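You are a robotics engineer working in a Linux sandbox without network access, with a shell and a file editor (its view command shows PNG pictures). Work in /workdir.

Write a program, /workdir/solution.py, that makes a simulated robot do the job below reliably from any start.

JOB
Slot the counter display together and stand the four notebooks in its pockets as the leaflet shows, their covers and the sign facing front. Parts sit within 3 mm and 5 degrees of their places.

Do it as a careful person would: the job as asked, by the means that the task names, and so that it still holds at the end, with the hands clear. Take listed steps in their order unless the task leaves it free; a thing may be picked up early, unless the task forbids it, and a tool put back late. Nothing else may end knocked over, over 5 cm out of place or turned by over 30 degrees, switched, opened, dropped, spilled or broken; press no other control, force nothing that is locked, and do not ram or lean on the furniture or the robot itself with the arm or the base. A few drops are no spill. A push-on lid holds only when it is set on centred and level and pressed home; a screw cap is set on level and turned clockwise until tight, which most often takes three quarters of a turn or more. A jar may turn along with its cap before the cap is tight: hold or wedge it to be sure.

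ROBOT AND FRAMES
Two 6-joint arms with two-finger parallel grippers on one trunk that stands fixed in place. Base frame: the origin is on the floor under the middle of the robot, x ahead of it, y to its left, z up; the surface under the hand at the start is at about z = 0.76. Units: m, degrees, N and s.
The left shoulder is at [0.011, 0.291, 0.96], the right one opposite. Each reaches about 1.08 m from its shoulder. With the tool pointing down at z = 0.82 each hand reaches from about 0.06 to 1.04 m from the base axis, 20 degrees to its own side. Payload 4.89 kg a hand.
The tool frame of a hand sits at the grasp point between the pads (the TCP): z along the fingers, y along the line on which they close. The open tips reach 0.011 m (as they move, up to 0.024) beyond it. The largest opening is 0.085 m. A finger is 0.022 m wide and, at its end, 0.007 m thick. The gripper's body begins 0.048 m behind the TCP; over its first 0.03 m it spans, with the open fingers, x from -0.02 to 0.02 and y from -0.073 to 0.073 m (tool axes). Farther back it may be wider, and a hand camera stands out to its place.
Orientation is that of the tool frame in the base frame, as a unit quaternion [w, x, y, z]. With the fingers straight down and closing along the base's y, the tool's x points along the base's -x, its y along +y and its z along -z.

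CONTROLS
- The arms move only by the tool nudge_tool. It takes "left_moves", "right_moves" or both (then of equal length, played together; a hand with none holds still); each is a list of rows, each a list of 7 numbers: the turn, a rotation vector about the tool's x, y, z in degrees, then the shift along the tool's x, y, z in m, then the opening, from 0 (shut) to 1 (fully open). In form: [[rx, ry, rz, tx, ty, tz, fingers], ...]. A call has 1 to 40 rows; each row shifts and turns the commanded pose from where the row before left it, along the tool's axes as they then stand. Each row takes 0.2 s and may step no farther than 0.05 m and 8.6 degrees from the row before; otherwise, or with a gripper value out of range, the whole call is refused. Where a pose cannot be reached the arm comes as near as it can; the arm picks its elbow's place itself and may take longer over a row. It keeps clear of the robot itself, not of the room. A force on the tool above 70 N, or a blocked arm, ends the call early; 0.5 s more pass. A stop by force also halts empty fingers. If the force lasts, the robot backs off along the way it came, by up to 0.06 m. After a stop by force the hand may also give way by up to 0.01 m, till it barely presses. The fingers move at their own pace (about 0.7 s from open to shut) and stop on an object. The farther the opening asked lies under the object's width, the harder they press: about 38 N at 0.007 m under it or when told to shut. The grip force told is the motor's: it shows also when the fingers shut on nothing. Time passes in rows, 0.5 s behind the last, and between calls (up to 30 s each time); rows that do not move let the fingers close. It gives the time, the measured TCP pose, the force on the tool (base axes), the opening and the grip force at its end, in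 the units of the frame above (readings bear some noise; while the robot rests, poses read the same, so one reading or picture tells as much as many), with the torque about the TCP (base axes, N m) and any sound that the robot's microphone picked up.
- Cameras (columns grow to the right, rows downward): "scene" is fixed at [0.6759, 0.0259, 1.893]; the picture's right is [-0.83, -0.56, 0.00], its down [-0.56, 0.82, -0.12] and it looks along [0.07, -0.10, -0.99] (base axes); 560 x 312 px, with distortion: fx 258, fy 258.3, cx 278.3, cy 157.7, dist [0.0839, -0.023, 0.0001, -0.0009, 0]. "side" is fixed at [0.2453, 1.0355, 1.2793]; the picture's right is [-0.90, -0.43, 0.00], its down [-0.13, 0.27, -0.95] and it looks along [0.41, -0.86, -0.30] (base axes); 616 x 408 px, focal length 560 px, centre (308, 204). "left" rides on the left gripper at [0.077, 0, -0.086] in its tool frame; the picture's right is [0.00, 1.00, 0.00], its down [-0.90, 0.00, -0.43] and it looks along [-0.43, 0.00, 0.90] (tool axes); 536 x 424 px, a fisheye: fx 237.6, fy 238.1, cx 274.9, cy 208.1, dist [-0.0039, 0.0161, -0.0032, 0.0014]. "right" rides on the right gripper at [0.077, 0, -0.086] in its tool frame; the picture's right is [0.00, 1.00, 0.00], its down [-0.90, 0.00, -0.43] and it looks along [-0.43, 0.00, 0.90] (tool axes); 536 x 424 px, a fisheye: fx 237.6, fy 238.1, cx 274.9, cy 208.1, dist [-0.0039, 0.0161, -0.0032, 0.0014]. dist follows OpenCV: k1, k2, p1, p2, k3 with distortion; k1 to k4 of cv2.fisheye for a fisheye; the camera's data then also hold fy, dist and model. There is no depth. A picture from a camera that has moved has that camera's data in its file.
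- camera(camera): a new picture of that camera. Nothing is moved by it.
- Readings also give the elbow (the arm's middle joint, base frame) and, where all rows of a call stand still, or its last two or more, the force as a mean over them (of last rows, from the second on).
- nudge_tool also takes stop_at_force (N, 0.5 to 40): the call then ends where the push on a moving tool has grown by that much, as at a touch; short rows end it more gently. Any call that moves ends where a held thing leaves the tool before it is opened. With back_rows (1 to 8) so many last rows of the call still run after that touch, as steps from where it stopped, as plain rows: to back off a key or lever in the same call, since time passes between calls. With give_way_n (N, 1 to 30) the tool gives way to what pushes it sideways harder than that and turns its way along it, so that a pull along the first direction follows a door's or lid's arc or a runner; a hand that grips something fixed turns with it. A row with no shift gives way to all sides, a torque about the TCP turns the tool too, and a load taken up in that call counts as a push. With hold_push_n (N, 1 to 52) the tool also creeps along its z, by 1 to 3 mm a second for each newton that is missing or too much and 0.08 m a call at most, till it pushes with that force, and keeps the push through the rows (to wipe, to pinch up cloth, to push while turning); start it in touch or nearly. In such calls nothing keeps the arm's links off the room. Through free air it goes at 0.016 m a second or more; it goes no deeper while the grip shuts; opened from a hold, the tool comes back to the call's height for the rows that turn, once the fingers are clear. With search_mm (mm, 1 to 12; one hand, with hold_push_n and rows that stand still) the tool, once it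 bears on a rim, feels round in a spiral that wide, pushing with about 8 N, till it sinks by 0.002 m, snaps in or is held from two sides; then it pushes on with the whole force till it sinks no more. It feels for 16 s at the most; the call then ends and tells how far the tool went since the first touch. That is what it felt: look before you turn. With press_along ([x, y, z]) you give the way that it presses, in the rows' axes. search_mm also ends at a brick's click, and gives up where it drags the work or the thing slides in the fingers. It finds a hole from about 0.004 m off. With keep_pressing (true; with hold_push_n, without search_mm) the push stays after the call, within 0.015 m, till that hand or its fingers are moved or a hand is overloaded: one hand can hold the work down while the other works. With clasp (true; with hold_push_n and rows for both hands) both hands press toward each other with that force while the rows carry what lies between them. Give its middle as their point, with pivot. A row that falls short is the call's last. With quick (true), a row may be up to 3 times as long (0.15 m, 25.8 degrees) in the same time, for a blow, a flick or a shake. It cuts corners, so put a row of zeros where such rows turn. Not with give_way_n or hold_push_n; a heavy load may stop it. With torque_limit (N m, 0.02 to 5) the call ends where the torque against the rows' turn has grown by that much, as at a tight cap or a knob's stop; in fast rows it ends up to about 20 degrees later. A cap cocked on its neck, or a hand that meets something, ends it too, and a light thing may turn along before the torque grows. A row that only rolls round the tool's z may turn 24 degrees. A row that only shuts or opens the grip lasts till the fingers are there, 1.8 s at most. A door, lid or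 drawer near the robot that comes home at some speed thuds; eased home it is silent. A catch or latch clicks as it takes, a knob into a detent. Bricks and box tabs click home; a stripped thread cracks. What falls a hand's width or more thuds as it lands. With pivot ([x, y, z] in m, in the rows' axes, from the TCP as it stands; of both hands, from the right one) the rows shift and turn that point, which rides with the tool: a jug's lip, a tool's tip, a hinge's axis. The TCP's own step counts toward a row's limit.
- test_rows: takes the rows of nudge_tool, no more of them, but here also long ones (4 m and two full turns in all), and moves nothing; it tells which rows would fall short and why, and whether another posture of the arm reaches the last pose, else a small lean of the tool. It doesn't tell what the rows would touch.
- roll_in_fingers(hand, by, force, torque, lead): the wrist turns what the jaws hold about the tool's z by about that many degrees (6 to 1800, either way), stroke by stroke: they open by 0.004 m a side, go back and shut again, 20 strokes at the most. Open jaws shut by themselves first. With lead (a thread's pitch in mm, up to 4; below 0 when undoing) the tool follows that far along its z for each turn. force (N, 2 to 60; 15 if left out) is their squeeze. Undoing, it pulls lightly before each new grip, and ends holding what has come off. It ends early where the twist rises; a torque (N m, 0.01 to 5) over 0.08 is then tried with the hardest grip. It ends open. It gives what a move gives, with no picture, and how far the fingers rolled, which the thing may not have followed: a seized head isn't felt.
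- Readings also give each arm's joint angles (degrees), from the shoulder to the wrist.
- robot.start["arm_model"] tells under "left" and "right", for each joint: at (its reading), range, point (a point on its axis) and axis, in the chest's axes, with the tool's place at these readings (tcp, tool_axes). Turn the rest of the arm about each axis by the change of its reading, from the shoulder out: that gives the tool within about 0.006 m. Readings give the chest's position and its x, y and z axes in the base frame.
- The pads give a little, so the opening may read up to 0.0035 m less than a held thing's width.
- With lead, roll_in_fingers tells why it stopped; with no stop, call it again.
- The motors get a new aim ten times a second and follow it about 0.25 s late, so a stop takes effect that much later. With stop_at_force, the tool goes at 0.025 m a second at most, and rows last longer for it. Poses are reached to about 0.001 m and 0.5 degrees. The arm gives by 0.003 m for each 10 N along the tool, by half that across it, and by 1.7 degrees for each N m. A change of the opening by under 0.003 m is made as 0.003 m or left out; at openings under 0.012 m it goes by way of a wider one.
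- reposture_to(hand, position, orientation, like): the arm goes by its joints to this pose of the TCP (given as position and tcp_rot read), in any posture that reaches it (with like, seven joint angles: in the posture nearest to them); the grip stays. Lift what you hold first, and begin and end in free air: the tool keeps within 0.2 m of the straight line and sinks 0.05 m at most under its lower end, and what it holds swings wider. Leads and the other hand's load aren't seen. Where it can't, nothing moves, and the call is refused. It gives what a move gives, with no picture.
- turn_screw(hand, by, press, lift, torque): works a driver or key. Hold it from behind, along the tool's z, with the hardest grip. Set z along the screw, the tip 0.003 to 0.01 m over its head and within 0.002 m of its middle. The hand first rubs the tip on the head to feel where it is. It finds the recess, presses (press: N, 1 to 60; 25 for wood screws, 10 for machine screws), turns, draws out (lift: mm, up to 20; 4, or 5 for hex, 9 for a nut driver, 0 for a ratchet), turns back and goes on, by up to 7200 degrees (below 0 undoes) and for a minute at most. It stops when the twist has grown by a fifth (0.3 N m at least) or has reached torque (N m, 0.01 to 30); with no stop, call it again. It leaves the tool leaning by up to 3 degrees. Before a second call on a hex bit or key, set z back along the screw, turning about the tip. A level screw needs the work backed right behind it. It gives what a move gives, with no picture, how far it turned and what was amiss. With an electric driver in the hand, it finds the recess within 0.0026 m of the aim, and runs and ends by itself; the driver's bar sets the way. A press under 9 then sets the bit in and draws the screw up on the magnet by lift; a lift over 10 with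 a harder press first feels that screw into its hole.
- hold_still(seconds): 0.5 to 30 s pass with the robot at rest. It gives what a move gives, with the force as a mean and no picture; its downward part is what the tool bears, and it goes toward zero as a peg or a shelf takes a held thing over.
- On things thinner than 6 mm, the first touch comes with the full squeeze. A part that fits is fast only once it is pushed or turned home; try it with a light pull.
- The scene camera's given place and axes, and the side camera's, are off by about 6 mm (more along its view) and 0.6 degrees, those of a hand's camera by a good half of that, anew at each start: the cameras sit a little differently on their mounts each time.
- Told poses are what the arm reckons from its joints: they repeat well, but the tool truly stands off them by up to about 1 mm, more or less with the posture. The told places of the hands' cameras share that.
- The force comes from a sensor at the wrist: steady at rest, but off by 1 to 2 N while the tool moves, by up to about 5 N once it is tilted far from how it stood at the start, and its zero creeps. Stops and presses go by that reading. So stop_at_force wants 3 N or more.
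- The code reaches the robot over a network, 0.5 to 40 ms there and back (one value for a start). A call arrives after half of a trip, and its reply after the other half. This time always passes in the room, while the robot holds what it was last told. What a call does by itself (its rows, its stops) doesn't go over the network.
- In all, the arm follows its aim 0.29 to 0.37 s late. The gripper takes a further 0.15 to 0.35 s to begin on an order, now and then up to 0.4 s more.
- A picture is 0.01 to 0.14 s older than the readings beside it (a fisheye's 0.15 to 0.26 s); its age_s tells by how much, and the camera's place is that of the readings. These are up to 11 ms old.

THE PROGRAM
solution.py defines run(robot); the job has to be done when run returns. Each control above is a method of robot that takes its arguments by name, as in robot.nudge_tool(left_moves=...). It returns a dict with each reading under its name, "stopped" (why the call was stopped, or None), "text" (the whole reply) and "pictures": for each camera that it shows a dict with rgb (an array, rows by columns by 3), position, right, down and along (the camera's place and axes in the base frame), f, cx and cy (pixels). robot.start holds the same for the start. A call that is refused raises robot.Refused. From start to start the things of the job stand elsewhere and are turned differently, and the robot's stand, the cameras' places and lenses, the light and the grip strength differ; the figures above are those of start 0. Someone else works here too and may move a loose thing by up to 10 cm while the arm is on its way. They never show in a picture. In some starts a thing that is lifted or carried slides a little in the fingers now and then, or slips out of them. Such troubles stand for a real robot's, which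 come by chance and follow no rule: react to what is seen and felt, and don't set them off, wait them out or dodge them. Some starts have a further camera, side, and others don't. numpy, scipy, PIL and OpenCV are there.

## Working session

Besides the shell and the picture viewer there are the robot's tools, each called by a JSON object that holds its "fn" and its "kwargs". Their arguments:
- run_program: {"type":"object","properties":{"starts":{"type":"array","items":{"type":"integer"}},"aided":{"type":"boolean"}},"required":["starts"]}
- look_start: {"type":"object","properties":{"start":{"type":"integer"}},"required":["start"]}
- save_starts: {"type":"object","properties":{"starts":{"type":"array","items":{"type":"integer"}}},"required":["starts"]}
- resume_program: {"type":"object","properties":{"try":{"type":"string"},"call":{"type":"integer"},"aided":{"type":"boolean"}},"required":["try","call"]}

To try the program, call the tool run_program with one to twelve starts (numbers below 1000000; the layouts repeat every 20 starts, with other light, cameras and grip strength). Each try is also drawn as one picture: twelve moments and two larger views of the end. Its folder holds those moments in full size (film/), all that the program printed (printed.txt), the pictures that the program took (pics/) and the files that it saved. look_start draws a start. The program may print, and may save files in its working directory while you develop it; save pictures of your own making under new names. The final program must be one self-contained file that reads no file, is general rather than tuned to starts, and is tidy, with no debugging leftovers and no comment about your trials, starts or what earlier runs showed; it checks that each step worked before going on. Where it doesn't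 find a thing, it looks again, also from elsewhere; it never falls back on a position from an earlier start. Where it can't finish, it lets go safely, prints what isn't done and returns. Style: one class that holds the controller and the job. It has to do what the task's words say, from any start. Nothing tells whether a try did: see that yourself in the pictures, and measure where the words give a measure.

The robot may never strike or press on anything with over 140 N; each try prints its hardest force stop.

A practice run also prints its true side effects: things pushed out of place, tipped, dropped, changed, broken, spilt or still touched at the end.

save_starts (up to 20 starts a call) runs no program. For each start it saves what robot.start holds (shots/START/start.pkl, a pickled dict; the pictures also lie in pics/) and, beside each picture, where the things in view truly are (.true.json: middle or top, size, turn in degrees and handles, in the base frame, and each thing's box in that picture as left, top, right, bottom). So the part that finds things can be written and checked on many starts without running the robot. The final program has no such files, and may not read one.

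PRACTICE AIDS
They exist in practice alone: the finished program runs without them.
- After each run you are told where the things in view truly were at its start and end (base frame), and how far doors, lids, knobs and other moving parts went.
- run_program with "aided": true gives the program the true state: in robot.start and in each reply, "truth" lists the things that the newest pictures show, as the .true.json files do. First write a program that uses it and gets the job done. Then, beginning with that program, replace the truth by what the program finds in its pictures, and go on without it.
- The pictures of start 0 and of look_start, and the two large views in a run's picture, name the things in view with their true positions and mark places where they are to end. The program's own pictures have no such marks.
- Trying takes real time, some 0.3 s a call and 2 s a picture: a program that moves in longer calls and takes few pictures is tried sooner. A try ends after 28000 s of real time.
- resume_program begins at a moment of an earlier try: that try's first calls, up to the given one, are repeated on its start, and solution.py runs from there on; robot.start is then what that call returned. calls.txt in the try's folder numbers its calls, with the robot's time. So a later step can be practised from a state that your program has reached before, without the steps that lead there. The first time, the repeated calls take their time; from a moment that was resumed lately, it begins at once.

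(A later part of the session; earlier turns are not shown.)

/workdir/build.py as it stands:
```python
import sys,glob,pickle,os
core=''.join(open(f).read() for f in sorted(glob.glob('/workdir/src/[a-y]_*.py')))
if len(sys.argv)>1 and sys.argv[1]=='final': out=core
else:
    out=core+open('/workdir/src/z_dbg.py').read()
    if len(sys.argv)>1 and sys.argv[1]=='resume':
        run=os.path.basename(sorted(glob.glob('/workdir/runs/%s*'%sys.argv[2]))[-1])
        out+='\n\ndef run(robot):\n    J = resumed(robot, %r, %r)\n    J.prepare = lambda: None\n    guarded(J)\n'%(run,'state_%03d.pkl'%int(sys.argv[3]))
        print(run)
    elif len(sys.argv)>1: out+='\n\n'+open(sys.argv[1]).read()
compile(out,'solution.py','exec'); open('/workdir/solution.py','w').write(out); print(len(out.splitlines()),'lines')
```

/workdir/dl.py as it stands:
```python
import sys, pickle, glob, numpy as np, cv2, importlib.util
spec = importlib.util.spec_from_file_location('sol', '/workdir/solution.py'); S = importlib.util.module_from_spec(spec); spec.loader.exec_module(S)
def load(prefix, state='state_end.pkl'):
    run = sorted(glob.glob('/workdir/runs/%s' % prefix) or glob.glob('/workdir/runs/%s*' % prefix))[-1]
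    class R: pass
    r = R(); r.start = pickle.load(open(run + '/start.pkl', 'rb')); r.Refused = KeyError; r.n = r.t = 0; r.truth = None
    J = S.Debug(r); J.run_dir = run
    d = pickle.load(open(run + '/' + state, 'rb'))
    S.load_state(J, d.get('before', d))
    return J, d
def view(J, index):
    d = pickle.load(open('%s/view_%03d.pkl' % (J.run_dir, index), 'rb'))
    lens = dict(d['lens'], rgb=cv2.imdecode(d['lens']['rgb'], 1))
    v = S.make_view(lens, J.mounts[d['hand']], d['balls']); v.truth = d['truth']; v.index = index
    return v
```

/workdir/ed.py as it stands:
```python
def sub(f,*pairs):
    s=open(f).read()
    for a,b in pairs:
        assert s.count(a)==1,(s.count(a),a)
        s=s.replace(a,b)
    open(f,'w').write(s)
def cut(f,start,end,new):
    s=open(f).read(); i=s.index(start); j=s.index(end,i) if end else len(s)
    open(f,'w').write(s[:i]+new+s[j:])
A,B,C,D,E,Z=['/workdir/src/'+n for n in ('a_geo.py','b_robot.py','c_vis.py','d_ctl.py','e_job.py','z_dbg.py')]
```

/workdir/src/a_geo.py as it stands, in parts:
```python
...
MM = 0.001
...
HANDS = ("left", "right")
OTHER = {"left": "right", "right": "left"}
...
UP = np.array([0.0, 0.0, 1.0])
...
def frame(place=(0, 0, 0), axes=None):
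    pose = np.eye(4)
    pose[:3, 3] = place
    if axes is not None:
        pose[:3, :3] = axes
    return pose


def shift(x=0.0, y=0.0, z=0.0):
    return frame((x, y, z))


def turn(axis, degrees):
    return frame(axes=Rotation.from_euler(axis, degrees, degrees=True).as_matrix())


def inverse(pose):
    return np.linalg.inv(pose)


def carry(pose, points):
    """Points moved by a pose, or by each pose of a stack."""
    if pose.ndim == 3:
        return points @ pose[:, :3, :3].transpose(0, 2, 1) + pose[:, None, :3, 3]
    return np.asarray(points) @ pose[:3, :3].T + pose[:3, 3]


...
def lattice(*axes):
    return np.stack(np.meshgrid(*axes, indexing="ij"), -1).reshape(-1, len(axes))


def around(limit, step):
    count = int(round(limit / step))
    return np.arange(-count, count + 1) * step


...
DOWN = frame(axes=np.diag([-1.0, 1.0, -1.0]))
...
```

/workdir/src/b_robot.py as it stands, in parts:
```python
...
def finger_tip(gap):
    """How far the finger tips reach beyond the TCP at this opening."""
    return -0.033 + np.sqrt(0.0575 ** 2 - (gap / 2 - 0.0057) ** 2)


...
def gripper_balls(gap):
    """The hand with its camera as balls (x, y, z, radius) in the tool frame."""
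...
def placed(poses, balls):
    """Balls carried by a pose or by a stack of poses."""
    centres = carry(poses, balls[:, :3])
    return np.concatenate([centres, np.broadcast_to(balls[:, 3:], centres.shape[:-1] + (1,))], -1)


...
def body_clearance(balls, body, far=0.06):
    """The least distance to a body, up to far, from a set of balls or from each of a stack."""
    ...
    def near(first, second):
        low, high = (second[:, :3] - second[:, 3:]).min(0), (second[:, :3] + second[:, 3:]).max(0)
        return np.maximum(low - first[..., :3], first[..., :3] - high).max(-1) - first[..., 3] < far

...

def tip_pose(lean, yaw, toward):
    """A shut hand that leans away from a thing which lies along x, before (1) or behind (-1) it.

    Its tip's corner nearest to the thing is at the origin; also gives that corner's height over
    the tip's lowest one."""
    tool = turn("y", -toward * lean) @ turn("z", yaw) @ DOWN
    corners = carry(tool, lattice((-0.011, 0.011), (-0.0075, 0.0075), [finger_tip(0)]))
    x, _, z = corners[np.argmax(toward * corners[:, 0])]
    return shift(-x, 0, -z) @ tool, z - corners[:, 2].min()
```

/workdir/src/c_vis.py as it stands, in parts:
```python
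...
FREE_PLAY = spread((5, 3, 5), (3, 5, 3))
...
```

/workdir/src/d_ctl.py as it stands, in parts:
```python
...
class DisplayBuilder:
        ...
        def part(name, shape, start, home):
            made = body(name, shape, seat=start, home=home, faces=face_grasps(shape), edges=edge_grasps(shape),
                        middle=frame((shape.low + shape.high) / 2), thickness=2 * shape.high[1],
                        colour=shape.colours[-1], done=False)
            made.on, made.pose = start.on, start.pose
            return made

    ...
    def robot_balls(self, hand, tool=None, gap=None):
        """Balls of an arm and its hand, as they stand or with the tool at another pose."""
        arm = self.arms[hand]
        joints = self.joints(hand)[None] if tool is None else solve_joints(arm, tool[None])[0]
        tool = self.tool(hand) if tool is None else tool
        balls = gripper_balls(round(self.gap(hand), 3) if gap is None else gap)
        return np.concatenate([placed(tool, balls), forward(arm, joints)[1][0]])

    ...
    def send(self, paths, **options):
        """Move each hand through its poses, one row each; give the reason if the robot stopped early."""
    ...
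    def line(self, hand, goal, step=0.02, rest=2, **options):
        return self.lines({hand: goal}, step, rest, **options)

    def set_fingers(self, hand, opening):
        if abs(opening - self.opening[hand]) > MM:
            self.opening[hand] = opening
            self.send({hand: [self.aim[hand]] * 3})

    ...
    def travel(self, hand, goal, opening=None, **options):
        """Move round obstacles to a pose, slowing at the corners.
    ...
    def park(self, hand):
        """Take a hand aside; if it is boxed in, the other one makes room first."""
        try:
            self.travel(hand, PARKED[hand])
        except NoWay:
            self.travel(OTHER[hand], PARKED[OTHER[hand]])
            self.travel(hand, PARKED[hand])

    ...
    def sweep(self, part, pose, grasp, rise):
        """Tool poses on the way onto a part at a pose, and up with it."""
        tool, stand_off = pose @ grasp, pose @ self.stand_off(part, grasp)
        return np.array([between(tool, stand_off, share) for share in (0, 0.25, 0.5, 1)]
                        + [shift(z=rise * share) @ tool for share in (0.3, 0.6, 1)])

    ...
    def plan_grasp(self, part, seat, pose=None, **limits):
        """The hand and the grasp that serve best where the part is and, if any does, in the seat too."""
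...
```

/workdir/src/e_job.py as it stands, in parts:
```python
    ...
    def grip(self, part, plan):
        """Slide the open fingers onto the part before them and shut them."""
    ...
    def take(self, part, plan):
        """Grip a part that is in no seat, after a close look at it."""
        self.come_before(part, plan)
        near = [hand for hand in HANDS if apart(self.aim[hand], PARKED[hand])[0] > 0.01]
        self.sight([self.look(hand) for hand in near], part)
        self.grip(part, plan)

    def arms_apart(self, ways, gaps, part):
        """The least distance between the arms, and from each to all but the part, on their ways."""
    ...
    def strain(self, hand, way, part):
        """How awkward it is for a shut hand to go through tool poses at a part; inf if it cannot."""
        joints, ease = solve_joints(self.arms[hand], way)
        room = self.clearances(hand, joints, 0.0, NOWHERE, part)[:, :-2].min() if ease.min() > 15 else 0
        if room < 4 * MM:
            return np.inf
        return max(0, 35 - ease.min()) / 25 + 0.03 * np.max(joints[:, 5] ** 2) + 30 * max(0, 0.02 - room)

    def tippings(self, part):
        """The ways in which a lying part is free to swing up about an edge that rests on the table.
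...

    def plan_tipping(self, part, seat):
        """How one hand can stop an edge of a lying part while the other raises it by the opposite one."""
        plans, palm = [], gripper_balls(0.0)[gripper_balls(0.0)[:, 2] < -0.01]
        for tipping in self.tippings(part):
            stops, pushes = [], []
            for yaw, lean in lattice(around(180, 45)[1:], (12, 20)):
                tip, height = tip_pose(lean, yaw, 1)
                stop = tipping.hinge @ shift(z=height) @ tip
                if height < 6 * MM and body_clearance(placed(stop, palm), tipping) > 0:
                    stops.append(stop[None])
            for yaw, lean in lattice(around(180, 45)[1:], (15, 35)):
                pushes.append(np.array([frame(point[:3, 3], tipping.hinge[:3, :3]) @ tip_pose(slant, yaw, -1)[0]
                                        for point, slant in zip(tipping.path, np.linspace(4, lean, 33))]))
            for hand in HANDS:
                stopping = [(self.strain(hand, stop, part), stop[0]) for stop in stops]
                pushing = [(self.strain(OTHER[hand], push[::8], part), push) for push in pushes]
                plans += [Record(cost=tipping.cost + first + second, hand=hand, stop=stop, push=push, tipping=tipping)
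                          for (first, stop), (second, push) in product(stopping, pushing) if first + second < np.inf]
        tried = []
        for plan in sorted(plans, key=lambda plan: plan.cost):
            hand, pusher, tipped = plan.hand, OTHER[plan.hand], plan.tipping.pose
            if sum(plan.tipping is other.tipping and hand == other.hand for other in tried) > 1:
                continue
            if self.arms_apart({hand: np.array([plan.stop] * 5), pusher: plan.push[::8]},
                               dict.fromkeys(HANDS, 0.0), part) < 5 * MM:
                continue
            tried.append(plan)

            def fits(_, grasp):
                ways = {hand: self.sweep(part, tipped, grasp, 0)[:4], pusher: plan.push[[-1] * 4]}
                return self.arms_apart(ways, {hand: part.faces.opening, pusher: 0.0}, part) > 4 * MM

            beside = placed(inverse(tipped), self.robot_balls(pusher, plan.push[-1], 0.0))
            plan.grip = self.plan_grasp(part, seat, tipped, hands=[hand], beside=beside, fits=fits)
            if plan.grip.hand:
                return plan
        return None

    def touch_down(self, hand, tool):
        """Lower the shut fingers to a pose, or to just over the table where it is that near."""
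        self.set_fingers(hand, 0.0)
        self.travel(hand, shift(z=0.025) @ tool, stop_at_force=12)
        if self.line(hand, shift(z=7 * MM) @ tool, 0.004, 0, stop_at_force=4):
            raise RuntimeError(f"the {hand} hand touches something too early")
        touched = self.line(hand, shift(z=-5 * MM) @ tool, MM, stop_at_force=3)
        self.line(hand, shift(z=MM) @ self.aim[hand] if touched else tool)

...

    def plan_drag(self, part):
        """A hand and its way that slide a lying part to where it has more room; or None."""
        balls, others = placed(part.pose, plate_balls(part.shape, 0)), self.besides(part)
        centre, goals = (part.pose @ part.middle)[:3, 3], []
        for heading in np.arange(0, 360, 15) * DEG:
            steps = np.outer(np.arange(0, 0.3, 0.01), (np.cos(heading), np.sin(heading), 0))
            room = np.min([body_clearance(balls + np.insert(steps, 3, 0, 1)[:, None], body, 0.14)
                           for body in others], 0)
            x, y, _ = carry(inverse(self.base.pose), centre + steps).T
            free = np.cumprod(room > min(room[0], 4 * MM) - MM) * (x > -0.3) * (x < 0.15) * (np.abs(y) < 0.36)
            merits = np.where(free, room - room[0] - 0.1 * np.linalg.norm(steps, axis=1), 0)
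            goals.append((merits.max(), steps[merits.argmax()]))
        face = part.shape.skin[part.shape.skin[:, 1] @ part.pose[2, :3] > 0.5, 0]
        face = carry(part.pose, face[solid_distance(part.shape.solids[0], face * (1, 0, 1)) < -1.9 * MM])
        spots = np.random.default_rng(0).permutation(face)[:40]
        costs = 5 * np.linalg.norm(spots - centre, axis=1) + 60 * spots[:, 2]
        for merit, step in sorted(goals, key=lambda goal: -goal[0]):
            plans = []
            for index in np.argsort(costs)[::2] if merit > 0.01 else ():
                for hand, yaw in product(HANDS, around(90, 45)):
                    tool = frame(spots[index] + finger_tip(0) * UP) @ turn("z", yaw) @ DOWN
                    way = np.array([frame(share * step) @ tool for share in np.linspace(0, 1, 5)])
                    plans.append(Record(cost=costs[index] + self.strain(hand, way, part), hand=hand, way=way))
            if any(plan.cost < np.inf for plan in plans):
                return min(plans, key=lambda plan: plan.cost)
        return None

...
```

```bash
cd /workdir && cut -c1-230 runs/023_start9/log.txt | grep -v '^ \|Traceback\|^$\|locate' | sed -n '9,120p'
```

```text
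[ 44  110s] === MOVE left cheek to base right x 6 z -15 lean 0 flip 0 cost 0.07
[ 56  140s] !!! hunt left cheek True at [ 660.89 -209.82  760.66] normal [0. 0. 1.] up [ 0.27 -0.96  0.  ] sup 0.76 vs truth [-0.11  0.18 -1.34] yaw -14.6 tilt 90 case 16
[ 56  140s] !!! tip_up left along [ 0.27 -0.96  0.  ] cost 0.05 final True
[ 62  173s] touch_down left [ 0.1  -0.59  1.53] [-0.4 -0.3 -0.1]
[ 68  200s] touch_down right [0.32 0.18 0.6 ] [-0.7  0.1  0.3]
[ 69  206s] !!! FAIL RuntimeError('the fingers pass the edge of the left cheek')
[ 69  206s] === MOVE left cheek to base None x 0 z -96 lean 180 flip 0 cost inf
[ 84  250s] !!! hunt left cheek True at [ 660.05 -201.02  760.65] normal [-0. -0.  1.] up [ 0.33 -0.94 -0.  ] sup 0.77 vs truth [ 0.05 -0.02 -1.35] yaw -8.7 tilt 90 case 20
[ 84  250s] !!! tip_up right along [-0.33  0.94  0.  ] cost 0.05 final False
[ 92  298s] touch_down right [-0.22 -0.17  1.33] [-0.7  0.2  0.5]
[ 98  335s] touch_down left [ 0.1  -0.07  1.59] [ 0.4  0.5 -0.2]
[ 99  341s] !!! FAIL RuntimeError('the fingers pass the edge of the left cheek')
[ 99  341s] === MOVE left cheek to base None x 0 z -96 lean 180 flip 0 cost inf
[116  390s] !!! hunt left cheek True at [ 666.32 -217.76  760.65] normal [-0. -0.  1.] up [ 0.34 -0.94  0.  ] sup 0.69 vs truth [ 0.32 -0.76 -1.35] yaw -6.2 tilt 90 case 24
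[116  390s] !!! tip_up left along [ 0.34 -0.94  0.  ] cost 0.05 final True
[122  423s] touch_down left [0.39 0.17 1.73] [-0.6 -0.1 -0.7]
[127  449s] touch_down right [0.02 0.8  0.6 ] [-0.7  0.1  0.7]
[128  454s] !!! FAIL RuntimeError('the fingers pass the edge of the left cheek')
RuntimeError: the fingers pass the edge of the left cheek
[129  461s]   send left 30 {} err [2.4 0.8 2.9] [ 0.34 -0.23  0.  ] F [ 0.1 -0.1 -0.4] gap 0.0  []
[142  492s] grip left x 0 z 0 lean 0 flip 0 gap 4.1 force 37.1 final True
[146  505s] === MOVE medium panel to panel rack left x 0 z 0 lean 0 flip 0 cost 0.32
[160  544s] !!! hunt medium panel True at [542.68  88.02 760.67] normal [-0.  0. -1.] up [ 1.   0.1 -0. ] sup 0.87 vs truth [ 0.68  0.02 -1.33] yaw 0.5 tilt 90 case 29
[162  563s] take right edges F [-0.4 -0.3 -0.4] [-0.4 -0.1  0.1]
[166  596s] sight True medium panel [ 0.65 -0.51 -0.53] [ 0.05 -0.01  0.06] match 0.87 sup 0.86 vs truth [ 0.22 -0.68 -0.82] yaw 0.5 tilt 90 case 30
[169  601s]   send right 11 {'stop_at_force': 3} err [-0.3  -0.75 -4.46] [0.19 0.16 0.03] F [-0.4  0.2  0.5] gap 85.2 stopped in row 6 (right hand): the force on the tool changed by as much as was asked; the commanded pose now l [
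[170  603s] grip right x -80 z -39 lean 57 flip 1 gap 79.9 force 40.7 final False
[171  609s] !!! hand_over from right
[177  622s] sight True medium panel [-0.25  0.96 -0.06] [ 0.05 -0.08  0.76] match 0.84 sup 0.72 vs truth [-0.27 -0.43 -0.6 ] yaw 0.3 tilt 45 case 31
[177  622s] take left faces F [ 0.   1.1 -0.2] [-2.9  0.  -2.9]
[181  639s] sight True medium panel [ 0.02 -0.2  -0.2 ] [ 0.63  0.04 -0.05] match 0.85 sup 0.81 vs truth [-0.5  -0.59 -0.6 ] yaw 0.2 tilt 45 case 32
[184  645s] grip left x 0 z 0 lean 0 flip 0 gap 4.1 force 36.4 final True
[191  672s] hold medium panel vs seat [-0.88 -0.38 39.84] [-0.17 -0.08 -0.  ] | in hand [-0.67 -0.01 -1.9 ] [-0.2  -0.02  0.05] | holder [ 0.17  0.23 -0.13] [-0.02 -0.   -0.04] sup 0.82 0.46 case 33
[194  674s] hold medium panel vs seat [-1.21 -0.74 25.8 ] [-0.24 -0.19 -0.23] | in hand [-0.68 -0.13  2.26] [-0.05 -0.03 -0.11] | holder [ 0.54 -0.1   1.6 ] [0.02 0.08 0.12] sup 0.76 0.53 case 34
[197  676s] hold medium panel vs seat [ 1.47 -0.06 24.55] [-0.3  -0.14 -0.09] | in hand [ 0.99  0.03 -0.23] [0.01 0.02 0.07] | holder [ 0.03 -0.3  -0.26] [ 0.06 -0.02 -0.08] sup 0.80 0.52 case 35
[198  678s] lower 4 vs seat [ 1.18 -0.37 13.36] [-0.3  -0.14 -0.09] dF [ 0.3 -0.3  0.2]
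[199  681s] lower 4 vs seat [ 1.03 -0.27 -0.34] [-0.25  0.02 -0.09] dF [-0.5  0.4  0.1]
[203  686s] seated medium panel True [-1.34  1.37  0.27] [ 0.98 -0.05 -0.03] sup 0.74 vs truth [-0.74  2.8  -0.63] yaw 0.3 tilt 0 case 36
[203  686s] !!! RESCUED medium panel
[217  724s] grip left x -110 z -20 lean 45 flip 0 gap 4.1 force 37.1 final True
[221  740s] === MOVE tall panel to panel rack left x -110 z -64 lean 45 flip 0 cost 1.56
[238  785s] !!! hunt tall panel True at [500.94 -28.38 760.67] normal [0. 0. 1.] up [-1.   -0.07  0.  ] sup 0.85 vs truth [-0.06 -0.38 -1.33] yaw -0.1 tilt 90 case 40
[238  785s] !!! tip_up right along [1.   0.07 0.  ] cost 0.05 final False
[245  831s] touch_down right [0.29 0.14 1.96] [-0.7  0.1 -0.9]
[250  861s] touch_down left [-0.22 -0.11  1.8 ] [ 0.1  0.3 -0.6]
[251  867s] !!! FAIL RuntimeError('the fingers pass the edge of the tall panel')
[251  867s] === MOVE tall panel to panel rack None x 0 z -105 lean 180 flip 0 cost inf
[263  903s] !!! hunt tall panel True at [488.44 -27.82 760.66] normal [0. 0. 1.] up [-0.99 -0.1   0.  ] sup 0.83 vs truth [ 0.44  0.18 -1.34] yaw -0.1 tilt 90 case 42
[263  903s] !!! tip_up right along [0.99 0.1  0.  ] cost 0.05 final False
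[271  955s] touch_down right [-0.13 -0.23  1.76] [-0.7  0.  -0.6]
[277  987s] touch_down left [0.1  0.79 1.8 ] [ 0.2  0.  -0.2]
[278  992s] !!! FAIL RuntimeError('the fingers pass the edge of the tall panel')
[278  992s] === MOVE tall panel to panel rack None x 0 z -105 lean 180 flip 0 cost inf
[292 1032s] !!! hunt tall panel True at [476.57 -27.21 760.66] normal [-0.  0.  1.] up [-0.99 -0.14 -0.  ] sup 0.82 vs truth [-0.43 -0.21 -1.34] yaw -0.1 tilt 90 case 44
[292 1032s] !!! tip_up right along [0.99 0.14 0.  ] cost 0.04 final False
[301 1085s] touch_down right [ 0.24 -0.05  1.86] [-0.8  0.4 -0.6]
[307 1117s] touch_down left [ 0.17 -0.08  1.79] [ 0.3  0.7 -0.1]
[308 1122s] !!! FAIL RuntimeError('the fingers pass the edge of the tall panel')
RuntimeError: the fingers pass the edge of the tall panel
[320 1155s] grip left x -20 z -36 lean 15 flip 0 gap 4.1 force 37.4 final True
[325 1172s] ### MOVED display base [0.75, -0.03, 0.785] -90.0 -> [0.759, -0.03, 0.785] -94.0
[325 1172s] === MOVE sign to panel rack left x 0 z 0 lean 0 flip 0 cost 0.23
[339 1210s] !!! hunt sign True at [527.5   78.82 763.87] normal [0.02 0.   1.  ] up [-0.83 -0.55  0.02] sup 0.88 vs truth [ 0.5  -0.18 -1.13] yaw 0.5 tilt 89 case 48
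[339 1210s] !!! FAIL LookupError('the sign cannot be taken up')
[339 1210s] === MOVE sign to panel rack None x 0 z -225 lean 180 flip 0 cost inf
[352 1261s] !!! hunt sign True at [527.52  78.58 763.72] normal [0.02 0.01 1.  ] up [-0.83 -0.55  0.02] sup 0.91 vs truth [ 0.52 -0.42 -1.28] yaw 0.4 tilt 89 case 51
[352 1261s] !!! FAIL LookupError('the sign cannot be taken up')
[352 1261s] === MOVE sign to panel rack None x 0 z -225 lean 180 flip 0 cost inf
[367 1315s] !!! hunt sign True at [527.54  78.52 763.73] normal [0.02 0.01 1.  ] up [-0.83 -0.55  0.02] sup 0.90 vs truth [ 0.54 -0.48 -1.27] yaw 0.4 tilt 89 case 54
[367 1315s] !!! FAIL LookupError('the sign cannot be taken up')
LookupError: the sign cannot be taken up
```

```bash
cd /workdir && cat > /tmp/e3.py <<'EOF'
from ed import *
cut(B,'def tip_pose(',None,'''def tip_pose(lean, yaw, toward):
    """A shut hand that leans away from a thing which lies along x, before (1) or behind (-1) it.

    Its tip's corner nearest to the thing is over the origin, and its lowest one is level with it."""
    tool = turn("y", -toward * lean) @ turn("z", yaw) @ DOWN
    corners = carry(tool, lattice((-0.011, 0.011), (-0.0075, 0.0075), [finger_tip(0)]))
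    x, _, z = corners[np.argmax(toward * corners[:, 0])]
    return shift(-x, 0, -(corners[:, 2].min() if toward > 0 else z)) @ tool
''')
sub(B,('''    Its tip's corner nearest to the thing is over the origin, and its lowest one is level with it."""''',
'''    The tip's corner nearest to the thing is at the origin; with the thing before it, the hand is
    raised till its lowest corner is level with the origin."""'''))
cut(E,'    def plan_tipping(','    def plan_drag(','''    def plan_tipping(self, part, seat):
        """How one hand can stop an edge of a lying part while the other raises it by the opposite one."""
        plans, palm = [], gripper_balls(0.0)[gripper_balls(0.0)[:, 2] < -0.01]
        shares = np.linspace(0, 1, 33)
        for tipping in self.tippings(part):
            stops = [np.array([tipping.hinge @ tip_pose(lean * share ** 2, yaw, 1) for share in shares])
                     for yaw, lean in lattice(around(180, 45)[1:], (12, 20))]
            stops = [stop for stop in stops if body_clearance(placed(stop[-1], palm), tipping) > 0]
            pushes = [np.array([frame(point[:3, 3], tipping.hinge[:3, :3]) @ tip_pose(lean * share, yaw, -1)
                                for point, share in zip(tipping.path, shares)])
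                      for yaw, lean in lattice(around(180, 45)[1:], (15, 35))]
            for hand in HANDS:
                stopping = [(self.strain(hand, stop[::16], part), stop) for stop in stops]
                pushing = [(self.strain(OTHER[hand], push[::8], part), push) for push in pushes]
                plans += [Record(cost=tipping.cost + first + second, hand=hand, stop=stop, push=push, tipping=tipping)
                          for (first, stop), (second, push) in product(stopping, pushing) if first + second < np.inf]
        tried = []
        for plan in sorted(plans, key=lambda plan: plan.cost):
            hand, pusher, tipped = plan.hand, OTHER[plan.hand], plan.tipping.pose
            if sum(plan.tipping is other.tipping and hand == other.hand for other in tried) > 1:
                continue
            if self.arms_apart({hand: plan.stop[::4], pusher: plan.push[::4]},
                               dict.fromkeys(HANDS, 0.0), part) < 5 * MM:
                continue
            tried.append(plan)

            def fits(_, grasp):
                ways = {hand: self.sweep(part, tipped, grasp, 0)[:4], pusher: plan.push[[-1] * 4]}
                return self.arms_apart(ways, {hand: part.faces.opening, pusher: 0.0}, part) > 4 * MM

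            beside = placed(inverse(tipped), self.robot_balls(pusher, plan.push[-1], 0.0))
            plan.grip = self.plan_grasp(part, seat, tipped, hands=[hand], beside=beside, fits=fits)
            if plan.grip.hand:
                return plan
        return None

    def touch_down(self, hand, tool, clear):
        """Lower the shut fingers to a pose, or till they just clear the table where it is that near."""
        self.set_fingers(hand, 0.0)
        self.travel(hand, shift(z=0.025) @ tool, stop_at_force=12)
        if self.line(hand, shift(z=7 * MM) @ tool, 0.004, 0, stop_at_force=4):
            raise RuntimeError(f"the {hand} hand touches something too early")
        touched = self.line(hand, shift(z=-5 * MM) @ tool, MM, stop_at_force=3)
        self.line(hand, shift(z=clear) @ self.aim[hand] if touched else tool)

    def tip_up(self, part, plan):
        """Raise a lying part onto an edge with both hands, and grip it with the one that stopped it."""
        hand, pusher, along = plan.hand, OTHER[plan.hand], plan.tipping.hinge[:3, 0]
        self.park(pusher)
        self.touch_down(hand, frame(-4 * MM * along) @ plan.stop[0], 0.0)
        self.touch_down(pusher, frame(4 * MM * along) @ plan.push[0], MM)
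        if not self.line(pusher, frame(-0.022 * along) @ self.aim[pusher], MM, stop_at_force=4):
            raise RuntimeError(f"the fingers pass the edge of the {part.name}")
        slid, set_off = (frame((self.tool(one) - way[0])[:3, 3])
                         for one, way in ((pusher, plan.push), (hand, plan.stop)))
        arc = np.array([frame(-4 * MM * point[:3, 0]) @ slid for point in plan.tipping.path]) @ plan.push
        steps = np.clip(np.arange(-3, len(arc) + 2), 0, len(arc) - 1)
        if self.send({pusher: list(arc[steps]), hand: list(set_off @ plan.stop[steps])}, stop_at_force=25):
            raise RuntimeError(f"the {part.name} does not swing up")
        part.pose, part.play = shift(*slid[:2, 3]) @ plan.tipping.pose, FREE_PLAY
        self.line(hand, frame(0.015 * (UP - along)) @ self.aim[hand], 0.005)
        self.take(part, plan.grip)
        self.line(pusher, shift(z=0.03) @ self.aim[pusher], 0.005)
        self.park(pusher)

''')
sub(Z,('''    def touch_down(self, hand, tool):
        super().touch_down(hand, tool)''','''    def touch_down(self, hand, tool, clear):
        super().touch_down(hand, tool, clear)'''))
EOF
PYTHONPATH=. python3 /tmp/e3.py && python3 build.py && python3 t_resc.py 023_start9:16 023_start9:40 023_start9:48
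```

```text
2383 lines
== 023_start9 016 left cheek [ 0.66 -0.21  0.76] normal [0. 0. 1.] up [ 0.27 -0.96  0.  ] base [ 0.75 -0.03]
  face none 0.5s
  edge none 0.0s
  tip ('left', array([ 0.27, -0.96,  0.  ]), np.float64(0.05), 'left [-42.   0.  44.] z[ 0.71  0.   -0.71] c1.4 final True') 0.9s
  drag ('left', array([ 0.66, -0.21,  0.79]), array([ 0.51, -0.21,  0.79])) 0.5s
== 023_start9 040 tall panel [ 0.5  -0.03  0.76] normal [0. 0. 1.] up [-1.   -0.07  0.  ] base [ 0.75 -0.03]
  face none 0.7s
  edge none 0.0s
  tip ('left', array([ 0.07, -1.  ,  0.  ]), np.float64(0.11), 'left [ 0.  0. 69.] z[-0.26  0.   -0.97] c0.5 final True') 1.4s
  drag ('left', array([ 0.5 , -0.02,  0.79]), array([0.46, 0.05, 0.79])) 0.5s
== 023_start9 048 sign [0.53 0.08 0.76] normal [0.02 0.   1.  ] up [-0.83 -0.55  0.02] base [ 0.76 -0.03]
  face none 0.7s
  edge none 0.0s
  tip None 0.1s
  drag None 0.2s
```

{"fn": "run_program", "kwargs": {"starts": [1,3,11,13,19], "aided": true}}

```text
start 1: the program ran to its end; ended at 1148 s after 448 calls; force stops 0; side effects: none; picture: runs/024_start1/film.png
truly, at the start (base frame, m): plywood cheek middle [0.716, -0.226, 0.816], turned -121.0 degrees; plywood cheek middle [0.695, -0.26, 0.816], turned -121.0 degrees; plywood cheek middle [0.674, -0.294, 0.816], turned -121.0 degrees; low cross panel middle [0.63, 0.297, 0.795], turned -91.0 degrees; medium cross panel middle [0.68, 0.296, 0.808], turned -91.0 degrees; tall cross panel middle [0.73, 0.295, 0.82], turned -91.0 degrees; display sign middle [0.777, 0.294, 0.881], turned -91.0 degrees; green display notebook middle [0.739, -0.404, 0.841], turned -107.0 degrees; purple display notebook middle [0.787, -0.419, 0.841], turned -107.0 degrees; red display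 notebook middle [0.834, -0.434, 0.841], turned -107.0 degrees; orange display notebook middle [0.882, -0.449, 0.841], turned -107.0 degrees; display base middle [0.75, -0.03, 0.785], turned -90.0 degrees; panel holder middle [0.705, 0.295, 0.775], turned -91.0 degrees; cheek holder middle [0.695, -0.26, 0.773], turned -121.0 degrees; notebook holder middle [0.811, -0.426, 0.781], turned -107.0 degrees
truly, at the end (base frame, m): plywood cheek middle [0.75, 0.072, 0.812], turned -90.0 degrees; plywood cheek middle [0.75, -0.03, 0.812], turned -90.0 degrees; plywood cheek middle [0.75, -0.134, 0.812], turned -90.0 degrees; low cross panel middle [0.718, -0.03, 0.808], turned -90.0 degrees; medium cross panel middle [0.734, -0.03, 0.82], turned -90.0 degrees; tall cross panel middle [0.75, -0.03, 0.833], turned -90.0 degrees; display sign middle [0.78, -0.031, 0.893], turned -90.0 degrees; green display notebook middle [0.725, -0.082, 0.853], turned -90.0 degrees; purple display notebook middle [0.742, -0.08, 0.883], turned -90.0 degrees; red display notebook middle [0.726, 0.022, 0.853], turned -90.0 degrees; orange display notebook middle [0.741, 0.022, 0.883], turned -90.0 degrees; panel holder middle [0.705, 0.295, 0.775], turned -91.0 degrees; cheek holder middle [0.694, -0.262, 0.773], turned -122.0 degrees
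[353  904s] !!! get_past True
The display is complete.
[448 1148s] END

start 3: the program ran to its end; ended at 1957 s after 828 calls; force stops 0; side effects: none; picture: runs/024_start3/film.png
truly, at the start (base frame, m): plywood cheek middle [0.754, -0.147, 0.816], turned -91.0 degrees; plywood cheek middle [0.753, -0.187, 0.816], turned -91.0 degrees; plywood cheek middle [0.753, -0.227, 0.816], turned -91.0 degrees; low cross panel middle [0.574, 0.33, 0.795], turned -95.0 degrees; medium cross panel middle [0.624, 0.326, 0.808], turned -95.0 degrees; tall cross panel middle [0.674, 0.321, 0.82], turned -95.0 degrees; display sign middle [0.721, 0.316, 0.881], turned -95.0 degrees; green display notebook middle [0.773, -0.376, 0.841], turned -74.0 degrees; purple display notebook middle [0.821, -0.362, 0.841], turned -74.0 degrees; red display notebook middle [0.869, -0.348, 0.841], turned -74.0 degrees; orange display notebook middle [0.917, -0.334, 0.841], turned -74.0 degrees; panel holder middle [0.649, 0.323, 0.775], turned -95.0 degrees; display base middle [0.75, 0.02, 0.785], turned -90.0 degrees
truly, at the end (base frame, m): plywood cheek middle [0.748, 0.123, 0.812], turned -90.0 degrees; plywood cheek middle [0.749, 0.02, 0.812], turned -89.0 degrees; plywood cheek middle [0.75, -0.083, 0.812], turned -90.0 degrees; low cross panel middle [0.717, 0.02, 0.808], turned -89.0 degrees; medium cross panel middle [0.733, 0.02, 0.821], turned -90.0 degrees; tall cross panel middle [0.749, 0.02, 0.833], turned -90.0 degrees; display sign middle [0.574, 0.331, 0.88], turned -96.0 degrees; green display notebook middle [0.726, -0.032, 0.853], turned -90.0 degrees; purple display notebook middle [0.819, -0.362, 0.841], turned -71.0 degrees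; red display notebook middle [0.866, -0.345, 0.841], turned -70.0 degrees; orange display notebook middle [0.914, -0.329, 0.841], turned -71.0 degrees; panel holder middle [0.649, 0.323, 0.775], turned -95.0 degrees
m panel True at [684.45  34.71 799.35] normal [ 0.96 -0.   -0.28] up [ 0.28 -0.    0.96] sup 0.58 vs truth [-8.55 -0.29  4.35] yaw -0.1 tilt 31 case 44
[219  600s] !!! FAIL LookupError('the medium panel cannot be taken up')
the medium panel cannot be taken up; trying again
[232  651s] !!! hunt medium panel True at [692.97  34.96 794.79] normal [ 0.86  0.   -0.5 ] up [0.5  0.   0.86] sup 0.76 vs truth [-0.03 -0.04 -0.21] yaw 0.1 tilt 31 case 48
[232  651s] !!! drag right [672.42 -15.35 787.73] [508.22 -59.35 787.73]
[253  738s] !!! hunt medium panel True at [680.89  34.77 801.18] normal [ 0.98 -0.   -0.19] up [ 0.19 -0.    0.98] sup 0.53 vs truth [-12.11  -0.23   5.18] yaw -0.1 tilt 30 case 52
[259  775s] !!! FAIL RuntimeError('the fingers missed the medium panel')
the fingers missed the medium panel; trying again
[273  816s] !!! hunt medium panel True at [685.76  34.04 792.55] normal [ 0.81 -0.   -0.59] up [ 0.59 -0.    0.81] sup 0.81 vs truth [-1.24  0.04 -0.45] yaw -0.0 tilt 38 case 57
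[280  858s] !!! hand_over from left
[470 1319s] !!! get_past False
[486 1348s] !!! get_past False
[502 1378s] !!! get_past False
[503 1384s] !!! FAIL RuntimeError('the red notebook does not go into the base')
the red notebook does not go into the base; trying again
[523 1415s] !!! get_past False
[542 1446s] !!! get_past False
[564 1479s] !!! get_past False
[565 1485s] !!! FAIL RuntimeError('the red notebook does not go into the base')
the red notebook does not go into the base; trying again
[583 1517s] !!! get_past False
[599 1546s] !!! get_past False
[615 1576s] !!! get_past False
[616 1582s] !!! FAIL RuntimeError('the red notebook does not go into the base')
the red notebook does not go into the base; trying again
[633 1611s] !!! get_past False
[649 1640s] !!! get_past False
[665 1670s] !!! get_past False
[666 1676s] !!! FAIL RuntimeError('the red notebook does not go into the base')
the red notebook does not go into the base; trying again
[690 1711s] !!! get_past False
[706 1740s] !!! get_past False
[722 1770s] !!! get_past False
[723 1776s] !!! FAIL RuntimeError('the red notebook does not go into the base')
the red notebook does not go into the base; trying again
[740 1805s] !!! get_past False
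[756 1834s] !!! get_past False
[772 1864s] !!! get_past False
[773 1870s] !!! FAIL RuntimeError('the red notebook does not go into the base')
Giving up: the red notebook does not go into the base.
Not in place: red notebook, purple notebook, orange notebook, sign
[828 1957s] END

start 11: the program ran to its end; ended at 1078 s after 351 calls; force stops 0; side effects: none; picture: runs/024_start11/film.png
truly, at the start (base frame, m): plywood cheek middle [0.806, -0.231, 0.816], turned -111.0 degrees; plywood cheek middle [0.791, -0.268, 0.816], turned -111.0 degrees; plywood cheek middle [0.777, -0.306, 0.816], turned -111.0 degrees; low cross panel middle [0.55, 0.244, 0.795], turned -64.0 degrees; medium cross panel middle [0.595, 0.266, 0.808], turned -64.0 degrees; tall cross panel middle [0.64, 0.288, 0.82], turned -64.0 degrees; display sign middle [0.682, 0.309, 0.881], turned -64.0 degrees; green display notebook middle [0.745, -0.448, 0.841], turned -84.0 degrees; purple display notebook middle [0.795, -0.443, 0.841], turned -84.0 degrees; red display notebook middle [0.844, -0.437, 0.841], turned -84.0 degrees; orange display notebook middle [0.894, -0.432, 0.841], turned -84.0 degrees; panel holder middle [0.618, 0.277, 0.775], turned -64.0 degrees; display base middle [0.75, -0.03, 0.785], turned -90.0 degrees; cheek holder middle [0.791, -0.268, 0.773], turned -111.0 degrees; notebook holder middle [0.819, -0.44, 0.781], turned -84.0 degrees
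truly, at the end (base frame, m): plywood cheek middle [0.75, 0.073, 0.812], turned -90.0 degrees; plywood cheek middle [0.751, -0.03, 0.813], turned -90.0 degrees; plywood cheek middle [0.796, -0.101, 0.782], turned 4.0 degrees; low cross panel middle [0.55, 0.244, 0.795], turned -64.0 degrees; medium cross panel middle [0.595, 0.266, 0.808], turned -64.0 degrees; tall cross panel middle [0.64, 0.288, 0.82], turned -64.0 degrees; display sign middle [0.682, 0.309, 0.881], turned -64.0 degrees; green display notebook middle [0.745, -0.448, 0.841], turned -84.0 degrees; purple display notebook middle [0.795, -0.443, 0.841], turned -84.0 degrees; red display notebook middle [0.844, -0.437, 0.841], turned -84.0 degrees; orange display notebook middle [0.894, -0.432, 0.841], turned -84.0 degrees; panel holder middle [0.618, 0.277, 0.775], turned -64.0 degrees
0.  1.  0.] up [-0.01 -0.    1.  ] sup 0.28 vs truth [-46.54 -32.45  65.65] yaw -3.9 tilt 90 case 42
[198  565s] !!! hunt right cheek False at [ 749.46 -133.45  847.65] normal [-0.  1.  0.] up [-0.01 -0.    1.  ] sup 0.34 vs truth [-46.54 -32.45  65.65] yaw -3.9 tilt 90 case 45
[214  616s] !!! hunt right cheek False at [ 749.46 -133.45  847.65] normal [-0.  1.  0.] up [-0.01 -0.    1.  ] sup 0.22 vs truth [-46.54 -32.45  65.65] yaw -3.9 tilt 90 case 48
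[228  664s] !!! hunt right cheek False at [ 749.46 -133.45  847.65] normal [-0.  1.  0.] up [-0.01 -0.    1.  ] sup 0.25 vs truth [-46.54 -32.45  65.65] yaw -3.9 tilt 90 case 51
[228  664s] !!! FAIL LookupError('the right cheek is lost')
the right cheek is lost; trying again
[243  713s] !!! hunt right cheek False at [ 749.46 -133.45  847.65] normal [-0.  1.  0.] up [-0.01 -0.    1.  ] sup 0.32 vs truth [-46.54 -32.45  65.65] yaw -3.9 tilt 90 case 54
[256  757s] !!! hunt right cheek False at [ 749.46 -133.45  847.65] normal [-0.  1.  0.] up [-0.01 -0.    1.  ] sup 0.40 vs truth [-46.54 -32.45  65.65] yaw -3.9 tilt 90 case 57
[271  806s] !!! hunt right cheek False at [ 749.46 -133.45  847.65] normal [-0.  1.  0.] up [-0.01 -0.    1.  ] sup 0.19 vs truth [-46.54 -32.45  65.65] yaw -3.9 tilt 90 case 60
[289  864s] !!! hunt right cheek False at [ 749.46 -133.45  847.65] normal [-0.  1.  0.] up [-0.01 -0.    1.  ] sup 0.32 vs truth [-46.54 -32.45  65.65] yaw -3.9 tilt 90 case 63
[289  864s] !!! FAIL LookupError('the right cheek is lost')
the right cheek is lost; trying again
[304  914s] !!! hunt right cheek False at [ 749.46 -133.45  847.65] normal [-0.  1.  0.] up [-0.01 -0.    1.  ] sup 0.28 vs truth [-46.54 -32.45  65.65] yaw -3.9 tilt 90 case 66
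[316  956s] !!! hunt right cheek False at [ 749.46 -133.45  847.65] normal [-0.  1.  0.] up [-0.01 -0.    1.  ] sup 0.36 vs truth [-46.54 -32.45  65.65] yaw -3.9 tilt 90 case 69
[331 1007s] !!! hunt right cheek False at [ 749.46 -133.45  847.65] normal [-0.  1.  0.] up [-0.01 -0.    1.  ] sup 0.21 vs truth [-46.54 -32.45  65.65] yaw -3.9 tilt 90 case 72
[347 1060s] !!! hunt right cheek False at [ 749.46 -133.45  847.65] normal [-0.  1.  0.] up [-0.01 -0.    1.  ] sup 0.37 vs truth [-46.54 -32.45  65.65] yaw -3.9 tilt 90 case 75
[347 1060s] !!! FAIL LookupError('the right cheek is lost')
Giving up: the right cheek is lost.
Not in place: right cheek, low panel, medium panel, tall panel, green notebook, red notebook, purple notebook, orange notebook, sign
[351 1078s] END

start 13: the program ran to its end; ended at 1465 s after 490 calls; force stops 0; side effects: none; picture: runs/024_start13/film.png
truly, at the start (base frame, m): plywood cheek middle [0.579, -0.044, 0.816], turned -85.0 degrees; plywood cheek middle [0.583, -0.084, 0.816], turned -85.0 degrees; plywood cheek middle [0.586, -0.124, 0.816], turned -85.0 degrees; low cross panel middle [0.549, 0.423, 0.795], turned -68.0 degrees; medium cross panel middle [0.596, 0.441, 0.808], turned -68.0 degrees; tall cross panel middle [0.642, 0.46, 0.82], turned -68.0 degrees; display sign middle [0.686, 0.477, 0.881], turned -68.0 degrees; green display notebook middle [0.638, -0.274, 0.841], turned -97.0 degrees; purple display notebook middle [0.688, -0.28, 0.841], turned -97.0 degrees; red display notebook middle [0.737, -0.287, 0.841], turned -97.0 degrees; orange display notebook middle [0.787, -0.293, 0.841], turned -97.0 degrees; panel holder middle [0.619, 0.45, 0.775], turned -68.0 degrees; cheek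 holder middle [0.583, -0.084, 0.773], turned -85.0 degrees; display base middle [0.7, 0.12, 0.785], turned -90.0 degrees; notebook holder middle [0.712, -0.283, 0.781], turned -97.0 degrees
truly, at the end (base frame, m): plywood cheek middle [0.7, 0.222, 0.812], turned -90.0 degrees; plywood cheek middle [0.7, 0.12, 0.812], turned -90.0 degrees; plywood cheek middle [0.7, 0.017, 0.812], turned -90.0 degrees; low cross panel middle [0.668, 0.12, 0.808], turned -90.0 degrees; medium cross panel middle [0.684, 0.12, 0.82], turned -90.0 degrees; tall cross panel middle [0.7, 0.12, 0.833], turned -90.0 degrees; display sign middle [0.549, 0.423, 0.88], turned -68.0 degrees; green display notebook middle [0.679, 0.069, 0.853], turned -90.0 degrees; purple display notebook middle [0.688, -0.28, 0.841], turned -97.0 degrees; red display notebook middle [0.564, 0.093, 0.764], turned -161.0 degrees; orange display notebook middle [0.787, -0.293, 0.841], turned -97.0 degrees; panel holder middle [0.619, 0.45, 0.775], turned -68.0 degrees; notebook holder middle [0.712, -0.283, 0.781], turned -97.0 degrees
[322  808s] !!! FAIL RuntimeError('the red notebook left the fingers')
the red notebook left the fingers; trying again
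[333  838s] !!! hunt red notebook True at [568.15  66.56 808.19] normal [1.   0.01 0.01] up [ 0.01 -1.    0.01] sup 0.79 vs truth [-1.85  0.56  1.19] yaw 36.4 tilt 90 case 66
[341  885s] !!! FAIL RuntimeError('the red notebook left the fingers')
the red notebook left the fingers; trying again
[355  926s] !!! hunt red notebook True at [559.59  94.27 761.72] normal [ 0.  0. -1.] up [ 0.34 -0.94 -0.  ] sup 0.60 vs truth [-1.41 -2.73 -2.28] yaw -0.2 tilt 90 case 70
[355  926s] !!! tip_up left along [ 0.34 -0.94  0.  ] cost 0.02 final True
[377 1026s] !!! FAIL RuntimeError('the fingers missed the red notebook')
the fingers missed the red notebook; trying again
[391 1065s] !!! hunt red notebook True at [559.26  96.66 761.72] normal [-0. -0. -1.] up [ 0.34 -0.94  0.  ] sup 0.60 vs truth [-0.74 -2.34 -2.28] yaw -0.3 tilt 90 case 74
[391 1065s] !!! tip_up left along [ 0.34 -0.94  0.  ] cost 0.03 final True
[412 1166s] !!! FAIL RuntimeError('the fingers missed the red notebook')
the fingers missed the red notebook; trying again
[427 1207s] !!! hunt red notebook True at [560.55  93.97 761.72] normal [ 0. -0. -1.] up [ 0.33 -0.94  0.  ] sup 0.52 vs truth [-1.45 -2.03 -2.28] yaw 0.5 tilt 90 case 78
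[427 1207s] !!! tip_up left along [ 0.33 -0.94  0.  ] cost 0.01 final True
[449 1310s] !!! FAIL RuntimeError('the fingers missed the red notebook')
the fingers missed the red notebook; trying again
[464 1351s] !!! hunt red notebook True at [560.74  94.31 761.71] normal [-0. -0. -1.] up [ 0.33 -0.94  0.  ] sup 0.66 vs truth [-1.26 -1.69 -2.29] yaw 0.2 tilt 90 case 82
[464 1351s] !!! tip_up left along [ 0.33 -0.94  0.  ] cost 0.01 final True
[484 1449s] !!! FAIL RuntimeError('the fingers missed the red notebook')
Giving up: the fingers missed the red notebook.
Not in place: red notebook, purple notebook, orange notebook, sign
[490 1465s] END

start 19: the program ran to its end; ended at 1349 s after 511 calls; force stops 0; side effects: none; picture: runs/024_start19/film.png
truly, at the start (base frame, m): plywood cheek middle [0.738, -0.207, 0.816], turned -97.0 degrees; plywood cheek middle [0.733, -0.247, 0.816], turned -97.0 degrees; plywood cheek middle [0.728, -0.286, 0.816], turned -97.0 degrees; low cross panel middle [0.615, 0.262, 0.795], turned -91.0 degrees; medium cross panel middle [0.665, 0.261, 0.808], turned -91.0 degrees; tall cross panel middle [0.715, 0.261, 0.82], turned -91.0 degrees; display sign middle [0.762, 0.26, 0.881], turned -91.0 degrees; green display notebook middle [0.709, -0.431, 0.841], turned -82.0 degrees; purple display notebook middle [0.759, -0.424, 0.841], turned -82.0 degrees; red display notebook middle [0.808, -0.417, 0.841], turned -82.0 degrees; orange display notebook middle [0.858, -0.409, 0.841], turned -82.0 degrees; panel holder middle [0.69, 0.261, 0.775], turned -91.0 degrees; display base middle [0.8, -0.03, 0.785], turned -90.0 degrees; cheek holder middle [0.733, -0.247, 0.773], turned -97.0 degrees; notebook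 holder middle [0.783, -0.42, 0.781], turned -82.0 degrees
truly, at the end (base frame, m): plywood cheek middle [0.8, 0.072, 0.812], turned -90.0 degrees; plywood cheek middle [0.8, -0.03, 0.812], turned -90.0 degrees; plywood cheek middle [0.8, -0.134, 0.812], turned -90.0 degrees; low cross panel middle [0.768, -0.03, 0.808], turned -90.0 degrees; medium cross panel middle [0.784, -0.031, 0.82], turned -90.0 degrees; tall cross panel middle [0.8, -0.031, 0.833], turned -90.0 degrees; display sign middle [0.83, -0.031, 0.893], turned -90.0 degrees; green display notebook middle [0.777, -0.081, 0.853], turned -90.0 degrees; purple display notebook middle [0.792, -0.081, 0.883], turned -90.0 degrees; red display notebook middle [0.778, 0.022, 0.853], turned -90.0 degrees; orange display notebook middle [0.792, 0.022, 0.883], turned -90.0 degrees; panel holder middle [0.69, 0.261, 0.775], turned -91.0 degrees
[ 75  201s] !!! FAIL RuntimeError('the middle cheek left the fingers')
the middle cheek left the fingers; trying again
[ 89  235s] !!! hunt middle cheek True at [893.47   0.45 774.64] normal [-0.25 -0.01 -0.97] up [ 0.95  0.19 -0.25] sup 0.66 vs truth [0.47 0.45 0.64] yaw 11.0 tilt 103 case 22
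[101  301s] !!! hand_over from right
[404 1080s] !!! get_past False
[445 1170s] !!! get_past True
The display is complete.
[511 1349s] END
```

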